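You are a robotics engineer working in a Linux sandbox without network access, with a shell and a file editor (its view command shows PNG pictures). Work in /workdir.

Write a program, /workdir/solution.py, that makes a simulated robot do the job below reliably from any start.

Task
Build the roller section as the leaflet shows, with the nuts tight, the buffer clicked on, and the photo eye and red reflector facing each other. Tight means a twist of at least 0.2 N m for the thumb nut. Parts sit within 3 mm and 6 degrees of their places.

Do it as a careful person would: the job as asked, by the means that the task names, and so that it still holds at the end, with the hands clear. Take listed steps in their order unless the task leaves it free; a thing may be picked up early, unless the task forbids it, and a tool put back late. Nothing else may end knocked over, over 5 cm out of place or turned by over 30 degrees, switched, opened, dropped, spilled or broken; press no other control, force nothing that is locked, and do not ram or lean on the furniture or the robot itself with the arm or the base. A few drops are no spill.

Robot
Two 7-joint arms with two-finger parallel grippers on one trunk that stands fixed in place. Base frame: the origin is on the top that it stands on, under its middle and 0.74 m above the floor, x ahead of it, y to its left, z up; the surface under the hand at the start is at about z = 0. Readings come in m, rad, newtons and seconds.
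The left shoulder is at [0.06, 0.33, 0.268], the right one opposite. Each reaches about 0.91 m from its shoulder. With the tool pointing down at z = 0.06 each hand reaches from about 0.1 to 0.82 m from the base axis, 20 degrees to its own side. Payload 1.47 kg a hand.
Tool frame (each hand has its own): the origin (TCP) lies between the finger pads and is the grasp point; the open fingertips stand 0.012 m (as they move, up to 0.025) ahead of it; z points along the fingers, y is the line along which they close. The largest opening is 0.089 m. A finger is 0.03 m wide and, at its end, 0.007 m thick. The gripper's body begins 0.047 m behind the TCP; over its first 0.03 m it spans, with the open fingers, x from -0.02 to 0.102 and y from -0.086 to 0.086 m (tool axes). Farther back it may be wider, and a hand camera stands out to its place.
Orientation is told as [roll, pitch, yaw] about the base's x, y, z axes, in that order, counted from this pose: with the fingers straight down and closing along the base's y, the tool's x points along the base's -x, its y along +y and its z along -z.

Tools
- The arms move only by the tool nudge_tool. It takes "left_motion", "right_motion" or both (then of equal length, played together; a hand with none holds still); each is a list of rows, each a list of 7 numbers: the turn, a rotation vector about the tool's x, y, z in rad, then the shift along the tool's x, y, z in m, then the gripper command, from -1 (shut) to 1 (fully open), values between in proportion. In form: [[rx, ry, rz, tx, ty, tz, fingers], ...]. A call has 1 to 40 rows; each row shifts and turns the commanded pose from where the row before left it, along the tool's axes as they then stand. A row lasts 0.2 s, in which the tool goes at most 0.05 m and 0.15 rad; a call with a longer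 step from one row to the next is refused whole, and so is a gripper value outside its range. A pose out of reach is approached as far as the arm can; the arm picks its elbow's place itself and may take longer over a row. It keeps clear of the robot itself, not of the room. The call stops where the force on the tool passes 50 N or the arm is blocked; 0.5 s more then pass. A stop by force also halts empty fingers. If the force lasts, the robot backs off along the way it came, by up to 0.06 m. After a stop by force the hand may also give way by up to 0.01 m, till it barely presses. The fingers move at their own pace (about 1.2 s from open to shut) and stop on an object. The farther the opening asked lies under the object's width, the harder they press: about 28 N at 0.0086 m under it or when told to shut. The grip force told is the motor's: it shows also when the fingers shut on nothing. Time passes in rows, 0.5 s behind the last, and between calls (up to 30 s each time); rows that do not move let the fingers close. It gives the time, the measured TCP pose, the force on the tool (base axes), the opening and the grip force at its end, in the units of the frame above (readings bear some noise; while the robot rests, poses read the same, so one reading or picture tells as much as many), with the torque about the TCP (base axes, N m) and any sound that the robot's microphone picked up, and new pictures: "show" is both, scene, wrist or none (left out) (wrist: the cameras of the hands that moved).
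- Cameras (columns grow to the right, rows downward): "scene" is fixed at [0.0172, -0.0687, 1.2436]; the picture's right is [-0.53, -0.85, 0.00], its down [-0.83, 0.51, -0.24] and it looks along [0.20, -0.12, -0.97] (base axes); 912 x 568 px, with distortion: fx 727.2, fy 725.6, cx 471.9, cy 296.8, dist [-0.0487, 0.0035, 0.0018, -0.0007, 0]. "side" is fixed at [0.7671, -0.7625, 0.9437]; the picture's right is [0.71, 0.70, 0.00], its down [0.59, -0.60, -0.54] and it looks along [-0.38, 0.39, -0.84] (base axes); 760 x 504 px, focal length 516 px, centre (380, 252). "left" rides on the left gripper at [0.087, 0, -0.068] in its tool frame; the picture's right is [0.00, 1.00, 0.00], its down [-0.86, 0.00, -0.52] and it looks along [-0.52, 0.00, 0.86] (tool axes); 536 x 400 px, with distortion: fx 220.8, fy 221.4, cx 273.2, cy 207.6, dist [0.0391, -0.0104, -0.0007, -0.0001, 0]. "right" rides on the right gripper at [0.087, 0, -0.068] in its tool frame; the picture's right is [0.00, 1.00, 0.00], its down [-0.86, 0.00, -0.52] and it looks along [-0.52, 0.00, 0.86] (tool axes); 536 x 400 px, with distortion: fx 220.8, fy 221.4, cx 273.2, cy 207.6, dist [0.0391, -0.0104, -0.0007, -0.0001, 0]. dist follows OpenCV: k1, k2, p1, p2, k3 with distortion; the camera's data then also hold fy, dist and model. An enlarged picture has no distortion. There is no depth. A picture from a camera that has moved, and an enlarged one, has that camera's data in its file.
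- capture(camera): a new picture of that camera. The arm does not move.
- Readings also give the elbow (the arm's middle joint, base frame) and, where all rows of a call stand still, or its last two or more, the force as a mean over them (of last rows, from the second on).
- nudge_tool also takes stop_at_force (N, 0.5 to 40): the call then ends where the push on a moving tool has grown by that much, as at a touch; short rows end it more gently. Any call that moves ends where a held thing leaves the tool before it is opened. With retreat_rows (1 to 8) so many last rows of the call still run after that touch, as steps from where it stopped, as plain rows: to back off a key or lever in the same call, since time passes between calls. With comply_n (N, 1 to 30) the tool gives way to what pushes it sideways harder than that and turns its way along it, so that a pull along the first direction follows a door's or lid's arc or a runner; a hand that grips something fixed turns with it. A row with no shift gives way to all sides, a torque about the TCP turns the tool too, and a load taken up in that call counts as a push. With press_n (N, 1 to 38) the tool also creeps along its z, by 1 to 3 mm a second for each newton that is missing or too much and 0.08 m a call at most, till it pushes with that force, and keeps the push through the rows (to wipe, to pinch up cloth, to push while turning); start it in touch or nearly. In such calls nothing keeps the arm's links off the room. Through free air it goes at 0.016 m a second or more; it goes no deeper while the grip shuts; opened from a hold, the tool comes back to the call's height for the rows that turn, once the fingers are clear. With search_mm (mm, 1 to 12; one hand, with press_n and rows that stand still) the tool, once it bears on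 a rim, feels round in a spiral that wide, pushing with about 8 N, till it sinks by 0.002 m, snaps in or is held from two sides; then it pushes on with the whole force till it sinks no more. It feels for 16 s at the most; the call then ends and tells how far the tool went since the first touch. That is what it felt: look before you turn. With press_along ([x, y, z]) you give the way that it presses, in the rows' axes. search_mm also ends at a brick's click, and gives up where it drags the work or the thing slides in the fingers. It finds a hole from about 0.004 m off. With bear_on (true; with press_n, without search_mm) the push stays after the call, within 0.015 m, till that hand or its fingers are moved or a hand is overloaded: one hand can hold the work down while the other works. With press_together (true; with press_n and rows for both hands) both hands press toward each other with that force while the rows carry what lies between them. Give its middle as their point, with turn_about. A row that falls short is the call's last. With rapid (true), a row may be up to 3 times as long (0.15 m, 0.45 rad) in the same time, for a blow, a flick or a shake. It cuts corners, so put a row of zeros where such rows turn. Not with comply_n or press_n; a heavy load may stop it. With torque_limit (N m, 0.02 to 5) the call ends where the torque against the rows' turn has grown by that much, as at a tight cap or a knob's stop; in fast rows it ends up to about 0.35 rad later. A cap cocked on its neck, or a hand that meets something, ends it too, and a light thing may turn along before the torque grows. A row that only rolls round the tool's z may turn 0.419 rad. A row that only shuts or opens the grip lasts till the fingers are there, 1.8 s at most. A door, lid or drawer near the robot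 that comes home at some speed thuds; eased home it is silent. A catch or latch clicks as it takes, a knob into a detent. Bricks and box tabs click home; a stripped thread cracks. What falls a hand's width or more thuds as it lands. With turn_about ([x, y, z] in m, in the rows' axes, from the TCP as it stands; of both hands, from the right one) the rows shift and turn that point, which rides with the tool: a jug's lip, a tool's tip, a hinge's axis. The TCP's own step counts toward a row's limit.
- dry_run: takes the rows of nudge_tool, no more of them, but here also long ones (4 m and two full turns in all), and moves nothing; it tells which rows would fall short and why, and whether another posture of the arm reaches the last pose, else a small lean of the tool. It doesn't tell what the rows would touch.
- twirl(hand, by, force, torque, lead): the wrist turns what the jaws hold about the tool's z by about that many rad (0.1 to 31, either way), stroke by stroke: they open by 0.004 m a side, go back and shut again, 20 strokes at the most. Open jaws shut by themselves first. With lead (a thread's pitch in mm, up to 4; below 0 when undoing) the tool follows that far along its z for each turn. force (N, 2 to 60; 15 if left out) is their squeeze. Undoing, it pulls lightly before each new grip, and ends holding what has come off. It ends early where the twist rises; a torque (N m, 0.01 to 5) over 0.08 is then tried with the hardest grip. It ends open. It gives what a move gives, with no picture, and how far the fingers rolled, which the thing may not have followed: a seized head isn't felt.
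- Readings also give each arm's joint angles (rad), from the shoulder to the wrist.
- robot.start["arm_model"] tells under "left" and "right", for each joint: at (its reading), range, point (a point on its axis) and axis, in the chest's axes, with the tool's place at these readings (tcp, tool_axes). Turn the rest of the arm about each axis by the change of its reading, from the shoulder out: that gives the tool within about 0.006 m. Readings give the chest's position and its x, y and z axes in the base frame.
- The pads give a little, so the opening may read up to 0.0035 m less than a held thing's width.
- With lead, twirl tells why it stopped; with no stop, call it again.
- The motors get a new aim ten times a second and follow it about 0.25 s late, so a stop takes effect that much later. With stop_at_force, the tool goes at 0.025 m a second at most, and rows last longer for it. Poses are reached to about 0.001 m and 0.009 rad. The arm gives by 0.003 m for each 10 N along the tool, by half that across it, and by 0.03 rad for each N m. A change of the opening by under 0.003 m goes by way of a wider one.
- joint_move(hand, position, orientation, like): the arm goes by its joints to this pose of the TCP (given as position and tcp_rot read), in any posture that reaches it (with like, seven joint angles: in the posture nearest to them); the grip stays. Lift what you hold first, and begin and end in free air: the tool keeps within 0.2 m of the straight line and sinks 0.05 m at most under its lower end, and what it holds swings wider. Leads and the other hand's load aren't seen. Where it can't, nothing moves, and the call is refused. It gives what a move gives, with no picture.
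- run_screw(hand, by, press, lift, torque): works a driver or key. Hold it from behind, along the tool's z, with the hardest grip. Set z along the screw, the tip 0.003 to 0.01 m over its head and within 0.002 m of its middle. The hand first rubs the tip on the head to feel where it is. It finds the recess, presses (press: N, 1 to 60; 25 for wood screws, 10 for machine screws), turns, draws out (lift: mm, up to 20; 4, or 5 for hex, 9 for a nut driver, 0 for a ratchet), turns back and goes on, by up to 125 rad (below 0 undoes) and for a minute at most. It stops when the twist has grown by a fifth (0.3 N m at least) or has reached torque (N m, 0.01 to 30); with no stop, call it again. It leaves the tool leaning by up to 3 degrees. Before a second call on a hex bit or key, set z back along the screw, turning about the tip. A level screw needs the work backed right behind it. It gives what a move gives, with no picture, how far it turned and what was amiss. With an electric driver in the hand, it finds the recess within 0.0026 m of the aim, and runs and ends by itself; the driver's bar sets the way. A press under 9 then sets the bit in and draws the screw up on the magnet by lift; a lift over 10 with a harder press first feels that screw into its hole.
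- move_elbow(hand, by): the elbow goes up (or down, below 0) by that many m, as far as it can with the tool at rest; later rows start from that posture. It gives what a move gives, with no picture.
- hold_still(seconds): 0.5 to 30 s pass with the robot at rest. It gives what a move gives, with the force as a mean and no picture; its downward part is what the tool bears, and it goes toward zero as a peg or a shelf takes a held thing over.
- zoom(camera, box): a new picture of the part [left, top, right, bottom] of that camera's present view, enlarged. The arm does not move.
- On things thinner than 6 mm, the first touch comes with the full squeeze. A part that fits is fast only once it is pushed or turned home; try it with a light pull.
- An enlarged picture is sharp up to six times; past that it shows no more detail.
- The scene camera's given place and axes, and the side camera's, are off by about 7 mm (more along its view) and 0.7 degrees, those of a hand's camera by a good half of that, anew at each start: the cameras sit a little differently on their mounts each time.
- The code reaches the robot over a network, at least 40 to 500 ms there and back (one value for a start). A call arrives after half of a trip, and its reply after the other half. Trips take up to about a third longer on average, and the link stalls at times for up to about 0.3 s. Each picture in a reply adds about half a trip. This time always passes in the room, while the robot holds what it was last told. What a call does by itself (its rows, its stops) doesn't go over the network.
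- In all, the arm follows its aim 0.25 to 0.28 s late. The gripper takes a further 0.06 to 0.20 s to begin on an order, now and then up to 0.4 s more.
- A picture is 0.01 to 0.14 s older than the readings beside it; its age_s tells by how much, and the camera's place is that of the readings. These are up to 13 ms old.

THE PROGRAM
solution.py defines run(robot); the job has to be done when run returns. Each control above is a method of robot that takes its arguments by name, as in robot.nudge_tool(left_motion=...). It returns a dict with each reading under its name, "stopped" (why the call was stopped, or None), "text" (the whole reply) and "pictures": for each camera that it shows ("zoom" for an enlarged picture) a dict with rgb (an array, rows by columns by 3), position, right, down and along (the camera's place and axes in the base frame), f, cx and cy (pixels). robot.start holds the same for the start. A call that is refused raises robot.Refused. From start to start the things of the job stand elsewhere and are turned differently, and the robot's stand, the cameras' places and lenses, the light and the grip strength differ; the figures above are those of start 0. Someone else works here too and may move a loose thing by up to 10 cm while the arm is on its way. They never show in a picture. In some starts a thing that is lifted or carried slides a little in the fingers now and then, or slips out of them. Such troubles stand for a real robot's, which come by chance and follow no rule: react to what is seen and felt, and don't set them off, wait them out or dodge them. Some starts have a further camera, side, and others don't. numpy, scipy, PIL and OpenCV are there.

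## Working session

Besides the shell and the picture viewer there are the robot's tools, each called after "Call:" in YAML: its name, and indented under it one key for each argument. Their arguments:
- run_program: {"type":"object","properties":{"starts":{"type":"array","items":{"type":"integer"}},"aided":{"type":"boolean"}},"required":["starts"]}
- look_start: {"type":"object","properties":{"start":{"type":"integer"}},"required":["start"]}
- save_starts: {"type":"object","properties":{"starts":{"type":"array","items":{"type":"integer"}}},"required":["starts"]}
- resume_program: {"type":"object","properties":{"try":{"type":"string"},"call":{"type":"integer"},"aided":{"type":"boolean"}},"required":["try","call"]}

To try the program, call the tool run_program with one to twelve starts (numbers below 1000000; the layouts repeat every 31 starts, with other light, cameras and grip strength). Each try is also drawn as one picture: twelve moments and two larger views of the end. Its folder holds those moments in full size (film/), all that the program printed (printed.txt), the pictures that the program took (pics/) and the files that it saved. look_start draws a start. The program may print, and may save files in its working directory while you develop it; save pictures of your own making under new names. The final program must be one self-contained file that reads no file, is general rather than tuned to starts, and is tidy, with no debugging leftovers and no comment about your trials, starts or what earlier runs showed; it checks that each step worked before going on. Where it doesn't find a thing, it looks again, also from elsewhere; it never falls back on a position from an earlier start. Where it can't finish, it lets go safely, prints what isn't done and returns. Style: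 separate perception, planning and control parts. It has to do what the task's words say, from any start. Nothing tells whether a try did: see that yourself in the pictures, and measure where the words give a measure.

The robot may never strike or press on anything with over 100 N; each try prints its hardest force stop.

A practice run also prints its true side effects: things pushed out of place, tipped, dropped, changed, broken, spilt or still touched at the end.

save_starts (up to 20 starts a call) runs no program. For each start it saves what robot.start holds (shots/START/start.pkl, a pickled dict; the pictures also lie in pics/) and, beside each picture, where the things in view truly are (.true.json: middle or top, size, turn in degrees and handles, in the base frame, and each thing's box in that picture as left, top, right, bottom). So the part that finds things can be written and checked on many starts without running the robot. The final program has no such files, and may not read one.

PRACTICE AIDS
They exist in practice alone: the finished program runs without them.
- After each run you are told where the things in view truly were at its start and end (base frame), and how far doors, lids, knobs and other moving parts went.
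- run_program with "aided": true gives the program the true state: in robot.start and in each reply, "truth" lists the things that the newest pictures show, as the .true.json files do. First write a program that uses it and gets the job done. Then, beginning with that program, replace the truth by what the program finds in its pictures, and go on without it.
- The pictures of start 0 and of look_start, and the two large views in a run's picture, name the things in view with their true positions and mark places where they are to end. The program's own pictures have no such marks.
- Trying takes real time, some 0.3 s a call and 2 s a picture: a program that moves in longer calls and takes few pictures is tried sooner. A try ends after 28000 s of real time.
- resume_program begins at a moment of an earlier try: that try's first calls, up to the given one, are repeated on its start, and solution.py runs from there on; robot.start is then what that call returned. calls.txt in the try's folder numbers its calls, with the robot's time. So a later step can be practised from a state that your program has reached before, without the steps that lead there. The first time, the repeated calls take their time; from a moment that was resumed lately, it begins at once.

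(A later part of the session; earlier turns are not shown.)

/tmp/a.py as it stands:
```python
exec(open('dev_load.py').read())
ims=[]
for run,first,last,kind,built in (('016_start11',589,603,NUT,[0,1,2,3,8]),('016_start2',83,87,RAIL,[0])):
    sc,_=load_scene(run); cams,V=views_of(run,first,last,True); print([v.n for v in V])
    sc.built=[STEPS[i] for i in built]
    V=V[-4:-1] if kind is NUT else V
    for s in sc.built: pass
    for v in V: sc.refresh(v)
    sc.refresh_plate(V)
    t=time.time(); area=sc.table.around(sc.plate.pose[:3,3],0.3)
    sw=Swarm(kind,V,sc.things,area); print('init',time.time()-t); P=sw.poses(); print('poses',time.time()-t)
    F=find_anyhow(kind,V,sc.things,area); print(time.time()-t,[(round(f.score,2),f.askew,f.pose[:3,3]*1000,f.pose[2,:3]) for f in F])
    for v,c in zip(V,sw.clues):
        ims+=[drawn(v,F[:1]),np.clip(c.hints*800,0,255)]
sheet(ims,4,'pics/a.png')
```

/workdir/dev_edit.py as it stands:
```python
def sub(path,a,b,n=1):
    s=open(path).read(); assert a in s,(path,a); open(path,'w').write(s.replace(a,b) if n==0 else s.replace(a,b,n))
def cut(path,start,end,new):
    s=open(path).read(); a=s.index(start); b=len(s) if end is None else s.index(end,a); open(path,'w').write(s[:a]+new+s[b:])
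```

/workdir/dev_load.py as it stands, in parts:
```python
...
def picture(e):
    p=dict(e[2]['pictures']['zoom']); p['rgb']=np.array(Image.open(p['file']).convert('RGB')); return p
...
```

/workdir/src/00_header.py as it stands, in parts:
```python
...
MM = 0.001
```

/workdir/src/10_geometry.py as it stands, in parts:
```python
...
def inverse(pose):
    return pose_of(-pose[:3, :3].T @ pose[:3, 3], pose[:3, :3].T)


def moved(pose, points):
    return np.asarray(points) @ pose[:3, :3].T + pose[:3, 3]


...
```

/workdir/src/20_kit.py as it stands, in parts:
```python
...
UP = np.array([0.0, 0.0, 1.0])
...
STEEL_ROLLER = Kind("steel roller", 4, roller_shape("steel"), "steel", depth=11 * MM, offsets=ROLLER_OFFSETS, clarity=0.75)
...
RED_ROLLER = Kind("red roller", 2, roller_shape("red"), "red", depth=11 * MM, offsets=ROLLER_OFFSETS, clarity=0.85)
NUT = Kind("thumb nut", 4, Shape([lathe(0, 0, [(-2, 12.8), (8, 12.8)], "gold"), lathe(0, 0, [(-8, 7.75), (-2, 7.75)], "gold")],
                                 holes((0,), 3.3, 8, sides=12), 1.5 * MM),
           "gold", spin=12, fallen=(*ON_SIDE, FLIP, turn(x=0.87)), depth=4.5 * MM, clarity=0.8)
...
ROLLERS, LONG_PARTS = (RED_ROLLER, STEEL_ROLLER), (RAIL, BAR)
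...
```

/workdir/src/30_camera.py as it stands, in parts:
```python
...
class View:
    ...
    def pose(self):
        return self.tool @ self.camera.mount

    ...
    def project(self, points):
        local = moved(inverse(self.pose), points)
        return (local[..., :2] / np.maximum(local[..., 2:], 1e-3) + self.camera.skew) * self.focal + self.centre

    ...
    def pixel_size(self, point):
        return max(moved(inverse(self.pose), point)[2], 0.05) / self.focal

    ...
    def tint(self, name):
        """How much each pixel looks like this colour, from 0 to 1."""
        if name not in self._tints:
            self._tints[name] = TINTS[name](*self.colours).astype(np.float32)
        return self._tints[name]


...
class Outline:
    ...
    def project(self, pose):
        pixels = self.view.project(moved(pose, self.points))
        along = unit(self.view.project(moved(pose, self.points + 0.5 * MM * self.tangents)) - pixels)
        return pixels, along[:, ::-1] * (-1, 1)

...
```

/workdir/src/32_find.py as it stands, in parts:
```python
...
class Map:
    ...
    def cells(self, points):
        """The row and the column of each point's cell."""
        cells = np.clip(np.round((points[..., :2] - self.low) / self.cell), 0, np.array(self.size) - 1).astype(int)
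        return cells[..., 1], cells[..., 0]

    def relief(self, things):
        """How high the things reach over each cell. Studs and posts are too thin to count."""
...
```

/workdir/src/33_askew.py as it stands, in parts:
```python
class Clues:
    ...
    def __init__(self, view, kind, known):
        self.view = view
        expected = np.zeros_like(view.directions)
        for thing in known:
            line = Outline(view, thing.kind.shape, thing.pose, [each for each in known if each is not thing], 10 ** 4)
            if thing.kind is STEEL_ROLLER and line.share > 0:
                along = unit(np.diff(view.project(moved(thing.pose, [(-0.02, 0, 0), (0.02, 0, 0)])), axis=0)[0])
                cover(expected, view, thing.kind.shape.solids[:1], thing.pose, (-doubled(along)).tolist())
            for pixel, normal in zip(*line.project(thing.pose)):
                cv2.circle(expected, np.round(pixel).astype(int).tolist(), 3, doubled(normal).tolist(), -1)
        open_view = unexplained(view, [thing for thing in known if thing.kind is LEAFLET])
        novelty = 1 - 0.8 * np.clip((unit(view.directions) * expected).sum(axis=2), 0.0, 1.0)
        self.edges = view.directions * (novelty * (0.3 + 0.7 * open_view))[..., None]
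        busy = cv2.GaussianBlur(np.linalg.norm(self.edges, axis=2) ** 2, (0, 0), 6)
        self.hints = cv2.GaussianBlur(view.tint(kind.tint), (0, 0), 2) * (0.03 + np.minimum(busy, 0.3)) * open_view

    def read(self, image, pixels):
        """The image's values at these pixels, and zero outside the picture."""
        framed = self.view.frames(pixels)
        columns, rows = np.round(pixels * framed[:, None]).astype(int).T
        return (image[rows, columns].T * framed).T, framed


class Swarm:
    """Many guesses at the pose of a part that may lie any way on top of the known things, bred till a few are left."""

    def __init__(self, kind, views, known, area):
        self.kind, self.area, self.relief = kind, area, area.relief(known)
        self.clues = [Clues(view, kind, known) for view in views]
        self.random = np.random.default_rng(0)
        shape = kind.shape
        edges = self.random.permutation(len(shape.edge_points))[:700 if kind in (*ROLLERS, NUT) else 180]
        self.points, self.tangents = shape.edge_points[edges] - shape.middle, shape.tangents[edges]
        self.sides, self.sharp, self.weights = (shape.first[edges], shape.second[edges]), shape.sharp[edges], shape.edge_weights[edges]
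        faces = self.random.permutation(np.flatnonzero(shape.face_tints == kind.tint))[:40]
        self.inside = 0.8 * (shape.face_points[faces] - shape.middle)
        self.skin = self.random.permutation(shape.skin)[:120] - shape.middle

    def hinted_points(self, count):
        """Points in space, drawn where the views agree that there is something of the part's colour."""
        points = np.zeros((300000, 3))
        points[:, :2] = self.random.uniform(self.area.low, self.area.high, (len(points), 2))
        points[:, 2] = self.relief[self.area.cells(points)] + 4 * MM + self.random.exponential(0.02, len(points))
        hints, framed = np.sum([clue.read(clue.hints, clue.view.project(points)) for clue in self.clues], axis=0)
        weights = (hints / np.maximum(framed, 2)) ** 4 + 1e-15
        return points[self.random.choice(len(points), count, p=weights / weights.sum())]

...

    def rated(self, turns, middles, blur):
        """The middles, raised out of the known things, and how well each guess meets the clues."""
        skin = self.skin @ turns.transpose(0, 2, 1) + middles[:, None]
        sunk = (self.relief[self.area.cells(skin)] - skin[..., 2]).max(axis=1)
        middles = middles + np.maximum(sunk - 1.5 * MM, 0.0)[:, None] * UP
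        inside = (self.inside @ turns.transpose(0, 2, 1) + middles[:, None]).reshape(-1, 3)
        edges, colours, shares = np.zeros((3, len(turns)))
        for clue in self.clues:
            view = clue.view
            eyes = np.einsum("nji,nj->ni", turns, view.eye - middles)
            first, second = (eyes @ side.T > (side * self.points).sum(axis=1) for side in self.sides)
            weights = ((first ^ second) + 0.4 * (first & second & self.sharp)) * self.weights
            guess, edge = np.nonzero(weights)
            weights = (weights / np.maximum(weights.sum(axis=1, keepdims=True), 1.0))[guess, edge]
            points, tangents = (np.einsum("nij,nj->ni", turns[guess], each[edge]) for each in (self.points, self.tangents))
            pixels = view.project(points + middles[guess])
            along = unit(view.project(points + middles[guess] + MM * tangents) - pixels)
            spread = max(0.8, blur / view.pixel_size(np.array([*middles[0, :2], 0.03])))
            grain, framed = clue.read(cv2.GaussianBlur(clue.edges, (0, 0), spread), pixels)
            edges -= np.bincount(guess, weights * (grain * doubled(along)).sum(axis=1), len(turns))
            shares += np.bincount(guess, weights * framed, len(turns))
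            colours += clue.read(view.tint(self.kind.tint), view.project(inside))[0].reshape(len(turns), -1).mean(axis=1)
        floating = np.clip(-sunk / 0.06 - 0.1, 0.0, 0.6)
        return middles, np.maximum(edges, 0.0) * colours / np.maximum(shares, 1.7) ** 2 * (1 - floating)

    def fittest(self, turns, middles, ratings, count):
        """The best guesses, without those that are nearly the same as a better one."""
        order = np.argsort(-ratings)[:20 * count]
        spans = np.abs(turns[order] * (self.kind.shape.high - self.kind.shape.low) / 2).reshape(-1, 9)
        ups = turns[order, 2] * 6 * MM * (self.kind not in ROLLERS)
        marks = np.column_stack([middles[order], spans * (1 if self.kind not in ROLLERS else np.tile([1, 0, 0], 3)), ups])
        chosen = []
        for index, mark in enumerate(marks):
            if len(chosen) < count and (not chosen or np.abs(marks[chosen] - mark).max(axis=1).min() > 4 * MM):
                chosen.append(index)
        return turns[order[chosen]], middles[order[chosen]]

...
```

View /workdir/pics/a.png

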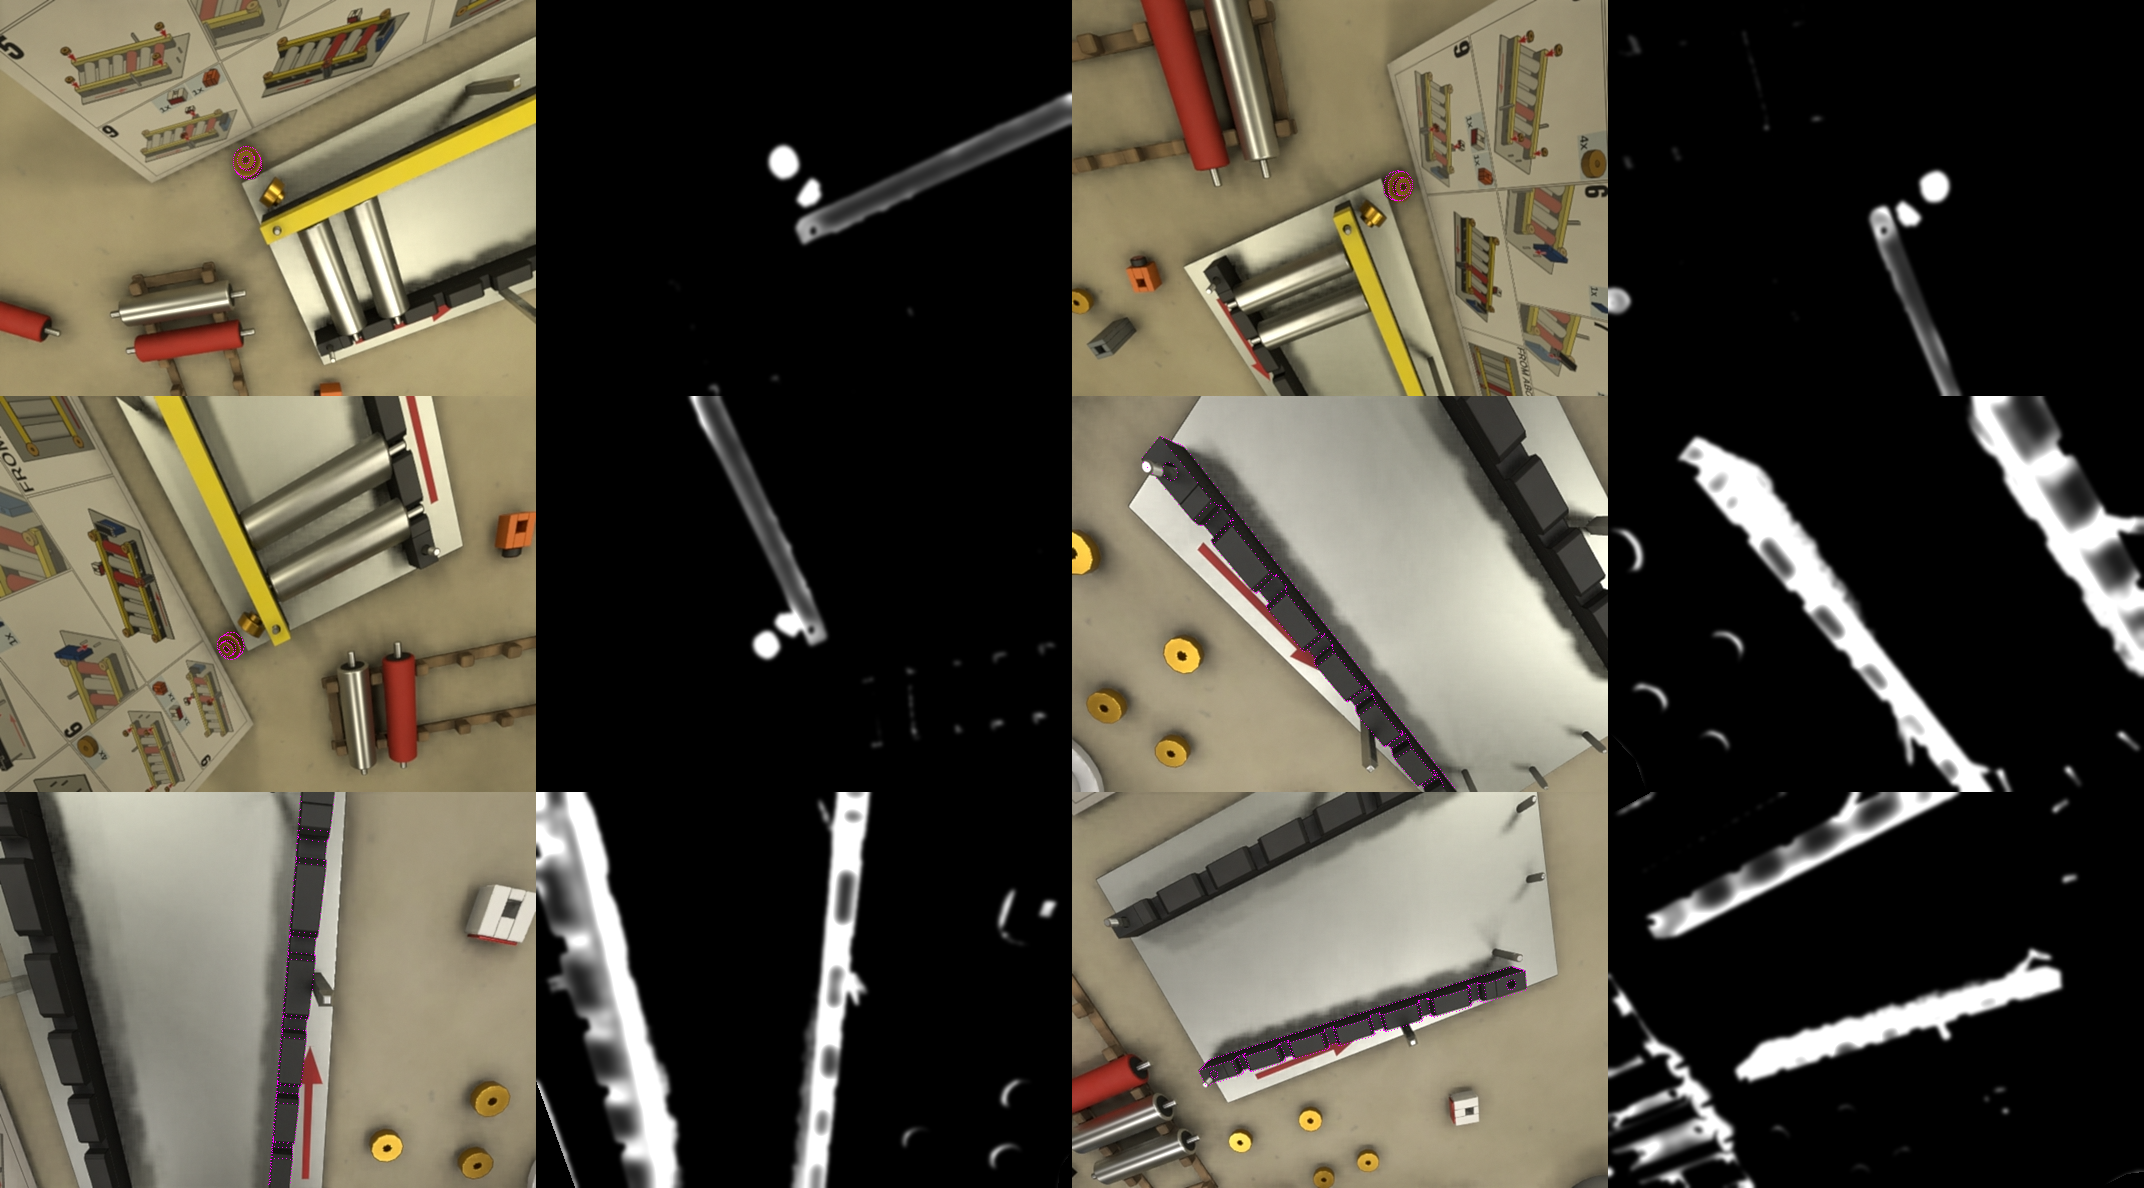

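```bash
cd /workdir && cat > /tmp/e.py <<'E'
from dev_edit import *
cut('src/33_askew.py','    def read(self, image, pixels):','class Swarm','''    def read(self, image, local):
        """The image's values at points in the camera's axes (three rows), zero outside it, and which points are inside."""
        view = self.view
        middle = (view.centre + view.camera.skew * view.focal + 0.5).astype(np.float32)
        scale = np.float32(view.focal) / np.maximum(local[2], np.float32(0.01))
        columns, rows = ((local[axis] * scale + middle[axis]).astype(np.int32) for axis in (0, 1))
        framed = (columns > 2) & (columns < view.size[0] - 3) & (rows > 2) & (rows < view.size[1] - 3)
        return image.ravel().take((rows * view.size[0] + columns) * framed) * framed, framed

    def local(self, points):
        return moved(inverse(self.view.pose), points).T.astype(np.float32)


def turned(turns, points):
    """All points under all turns: an array of axes by turns by points."""
    return (turns.transpose(1, 0, 2).reshape(-1, 3).astype(np.float32) @ points.T.astype(np.float32)).reshape(3, len(turns), -1)


''')
sub('src/33_askew.py',"np.sum([clue.read(clue.hints, clue.view.project(points)) for clue in self.clues], axis=0)","np.sum([clue.read(clue.hints, clue.local(points)) for clue in self.clues], axis=0, dtype=float)")
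cut('src/33_askew.py','    def rated(self','    def fittest','''    def outline_match(self, clue, turns, middles, blur):
        """For each guess, how well its outline runs along the clue's edges, and how much of it is in the picture."""
        view = clue.view
        eyes = np.einsum("nji,nj->ni", turns, view.eye - middles).astype(np.float32)
        first, second = (eyes @ side.T > (side * self.points).sum(axis=1) for side in self.sides)
        chosen = np.flatnonzero((first ^ second) | (first & second & self.sharp))
        guess, edge = np.divmod(chosen, len(self.points))
        weights = self.weights[edge] * np.where((first ^ second).take(chosen), 1.0, 0.4)
        points, tangents = (turned(view.pose[:3, :3].T @ turns, each).reshape(3, -1).take(chosen, axis=1)
                            for each in (self.points, self.tangents))
        points += clue.local(middles).take(guess, axis=1)
        dx, dy = tangents[:2] * points[2] - points[:2] * tangents[2]
        spread = max(0.8, blur / view.pixel_size(np.array([*middles[0, :2], 0.03])))
        grain, framed = clue.read(cv2.GaussianBlur(clue.edges, (0, 0), spread).view(np.complex64), points)
        agreement = (grain.real * (dy * dy - dx * dx) - grain.imag * 2 * dx * dy) / (dx * dx + dy * dy + 1e-12)
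        total, matched, seen = (np.bincount(guess, weights * each, len(turns)) for each in (1.0, agreement, framed))
        return np.array([matched, seen]) / np.maximum(total, 1.0)

    def rated(self, turns, middles, blur):
        """The middles, raised out of the known things, and how well each guess meets the clues."""
        skin = np.moveaxis(turned(turns, self.skin), 0, -1) + middles[:, None]
        sunk = (self.relief[self.area.cells(skin)] - skin[..., 2]).max(axis=1)
        middles = middles + np.maximum(sunk - 1.5 * MM, 0.0)[:, None] * UP
        edges, shares = sum(self.outline_match(clue, turns, middles, blur) for clue in self.clues)
        colours = 0.0
        for clue in self.clues:
            inside = turned(clue.view.pose[:3, :3].T @ turns, self.inside) + clue.local(middles)[..., None]
            colours += clue.read(clue.view.tint(self.kind.tint), inside)[0].mean(axis=1)
        floating = np.clip(-sunk / 0.06 - 0.1, 0.0, 0.6)
        return middles, np.maximum(edges, 0.0) * colours / np.maximum(shares, 1.7) ** 2 * (1 - floating)

''')
sub('src/33_askew.py',"[:700 if kind in (*ROLLERS, NUT) else 180]","[:{NUT: 260, RED_ROLLER: 700, STEEL_ROLLER: 700}.get(kind, 130)]")
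sub('src/33_askew.py',"""        self.sides, self.sharp, self.weights = (shape.first[edges], shape.second[edges]), shape.sharp[edges], shape.edge_weights[edges]
""","""        self.sides = np.array([shape.first[edges], shape.second[edges]], np.float32)
        self.sharp, self.weights = shape.sharp[edges], shape.edge_weights[edges]
""")
sub('src/33_askew.py',"self.edges = view.directions * (novelty * (0.3 + 0.7 * open_view))[..., None]","self.edges = (view.directions * (novelty * (0.3 + 0.7 * open_view))[..., None]).astype(np.float32)")
sub('src/33_askew.py',"self.random.permutation(shape.skin)[:120]","self.random.permutation(shape.skin)[:80]")
E
./py /tmp/e.py; sed -i "s/^sheet.*//" /tmp/a.py; ./py -m cProfile -s cumtime /tmp/a.py | head -60 | cut -c1-150
```

```text
[589, 591, 593, 595, 597, 599]
  plate 0.71 [-1.2  2.1]
init 2.4834721088409424
poses 8.088415145874023
27.751665830612183 [(0.79, True, array([567.22, 148.43,  12.52]), array([ 0.  ,  0.37, -0.93]))]
[83, 85, 87]
  plate 0.69 [ 0.2 -0.3]
init 1.4493365287780762
poses 6.474356651306152
37.17199087142944 [(0.77, False, array([341.89, 214.9 ,  28.  ]), array([0., 0., 1.]))]
         4072100 function calls (4049245 primitive calls) in 77.372 seconds

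   Ordered by: cumulative time

   ncalls  tottime  percall  cumtime  percall filename:lineno(function)
    436/1    0.035    0.000   77.380   77.380 {built-in method builtins.exec}
        1    0.035    0.035   77.380   77.380 a.py:1(<module>)
        2    0.007    0.003   50.360   25.180 33_askew.py:151(find_anyhow)
        2    0.004    0.002   30.209   15.104 32_find.py:204(find_parts)
       65    0.004    0.000   29.296    0.451 32_find.py:63(refined)
       18    0.001    0.000   27.958    1.553 32_find.py:180(grounded)
16922/10253    0.049    0.000   27.758    0.003 {built-in method builtins.max}
   105/87    0.001    0.000   27.619    0.317 32_find.py:59(surest)
        4    0.111    0.028   21.205    5.301 33_askew.py:121(poses)
     1536    1.757    0.001   20.990    0.014 30_camera.py:75(sees)
     1262    0.703    0.001   20.562    0.016 30_camera.py:144(__init__)
      130    0.266    0.002   19.512    0.150 30_camera.py:225(fit)
      151    0.006    0.000   19.022    0.126 32_find.py:65(<genexpr>)
      570    0.056    0.000   17.632    0.031 30_camera.py:208(outlines)
    38140    9.098    0.000   17.485    0.000 10_geometry.py:172(hides)
       32    1.029    0.032   17.436    0.545 33_askew.py:96(rated)
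     1789    0.176    0.000   16.239    0.009 {built-in method builtins.sum}
       36    0.001    0.000   15.636    0.434 32_find.py:182(<genexpr>)
      128    0.037    0.000   14.176    0.111 33_askew.py:101(<genexpr>)
       96    3.995    0.042   14.140    0.147 33_askew.py:78(outline_match)
    26/17    0.003    0.000   13.493    0.794 32_find.py:187(best_of_lookalikes)
       65    0.968    0.015   10.267    0.158 32_find.py:1(snap)
        4    0.007    0.002    7.407    1.852 33_askew.py:43(__init__)
      130    0.013    0.000    7.338    0.056 32_find.py:52(judged)
     1200    1.293    0.001    6.168    0.005 30_camera.py:163(match)
       12    0.349    0.029    5.994    0.499 33_askew.py:6(__init__)
       58    0.015    0.000    5.852    0.101 __init__.py:1(<module>)
      128    0.208    0.002    5.743    0.045 32_find.py:27(colour_support)
        6    0.002    0.000    4.916    0.819 34_scene.py:53(refresh)
      126    0.003    0.000    4.914    0.039 34_scene.py:42(follow)
   270239    4.789    0.000    4.789    0.000 {method 'reduce' of 'numpy.ufunc' objects}
    83174    2.313    0.000    4.200    0.000 _linalg.py:2623(norm)
    13516    2.112    0.000    4.191    0.000 30_camera.py:65(project)
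   107663    3.775    0.000    3.832    0.000 10_geometry.py:36(moved)
       19    0.017    0.001    3.714    0.195 10_geometry.py:119(__init__)
      288    0.185    0.001    3.542    0.012 33_askew.py:86(<genexpr>)
       19    0.461    0.024    3.526    0.186 10_geometry.py:129(_sample_edges)
      204    2.107    0.010    3.509    0.017 33_askew.py:22(read)
        4    0.949    0.237    3.480    0.870 33_askew.py:65(first_guesses)
    57658    1.429    0.000    3.217    0.000 10_geometry.py:32(inverse)
    17477    3.113    0.000    3.113    0.000 10_geometry.py:165(_heights)
      588    3.024    0.005    3.024    0.005 {method 'take' of 'numpy.ndarray' objects}
       49    0.109    0.002    2.648    0.054 32_find.py:128(matches)
        2    0.000    0.000    2.537    1.269 34_scene.py:75(refresh_plate)
    17477    2.535    0.000    2.535    0.000 {method 'reduceat' of 'numpy.ufunc' objects}
```

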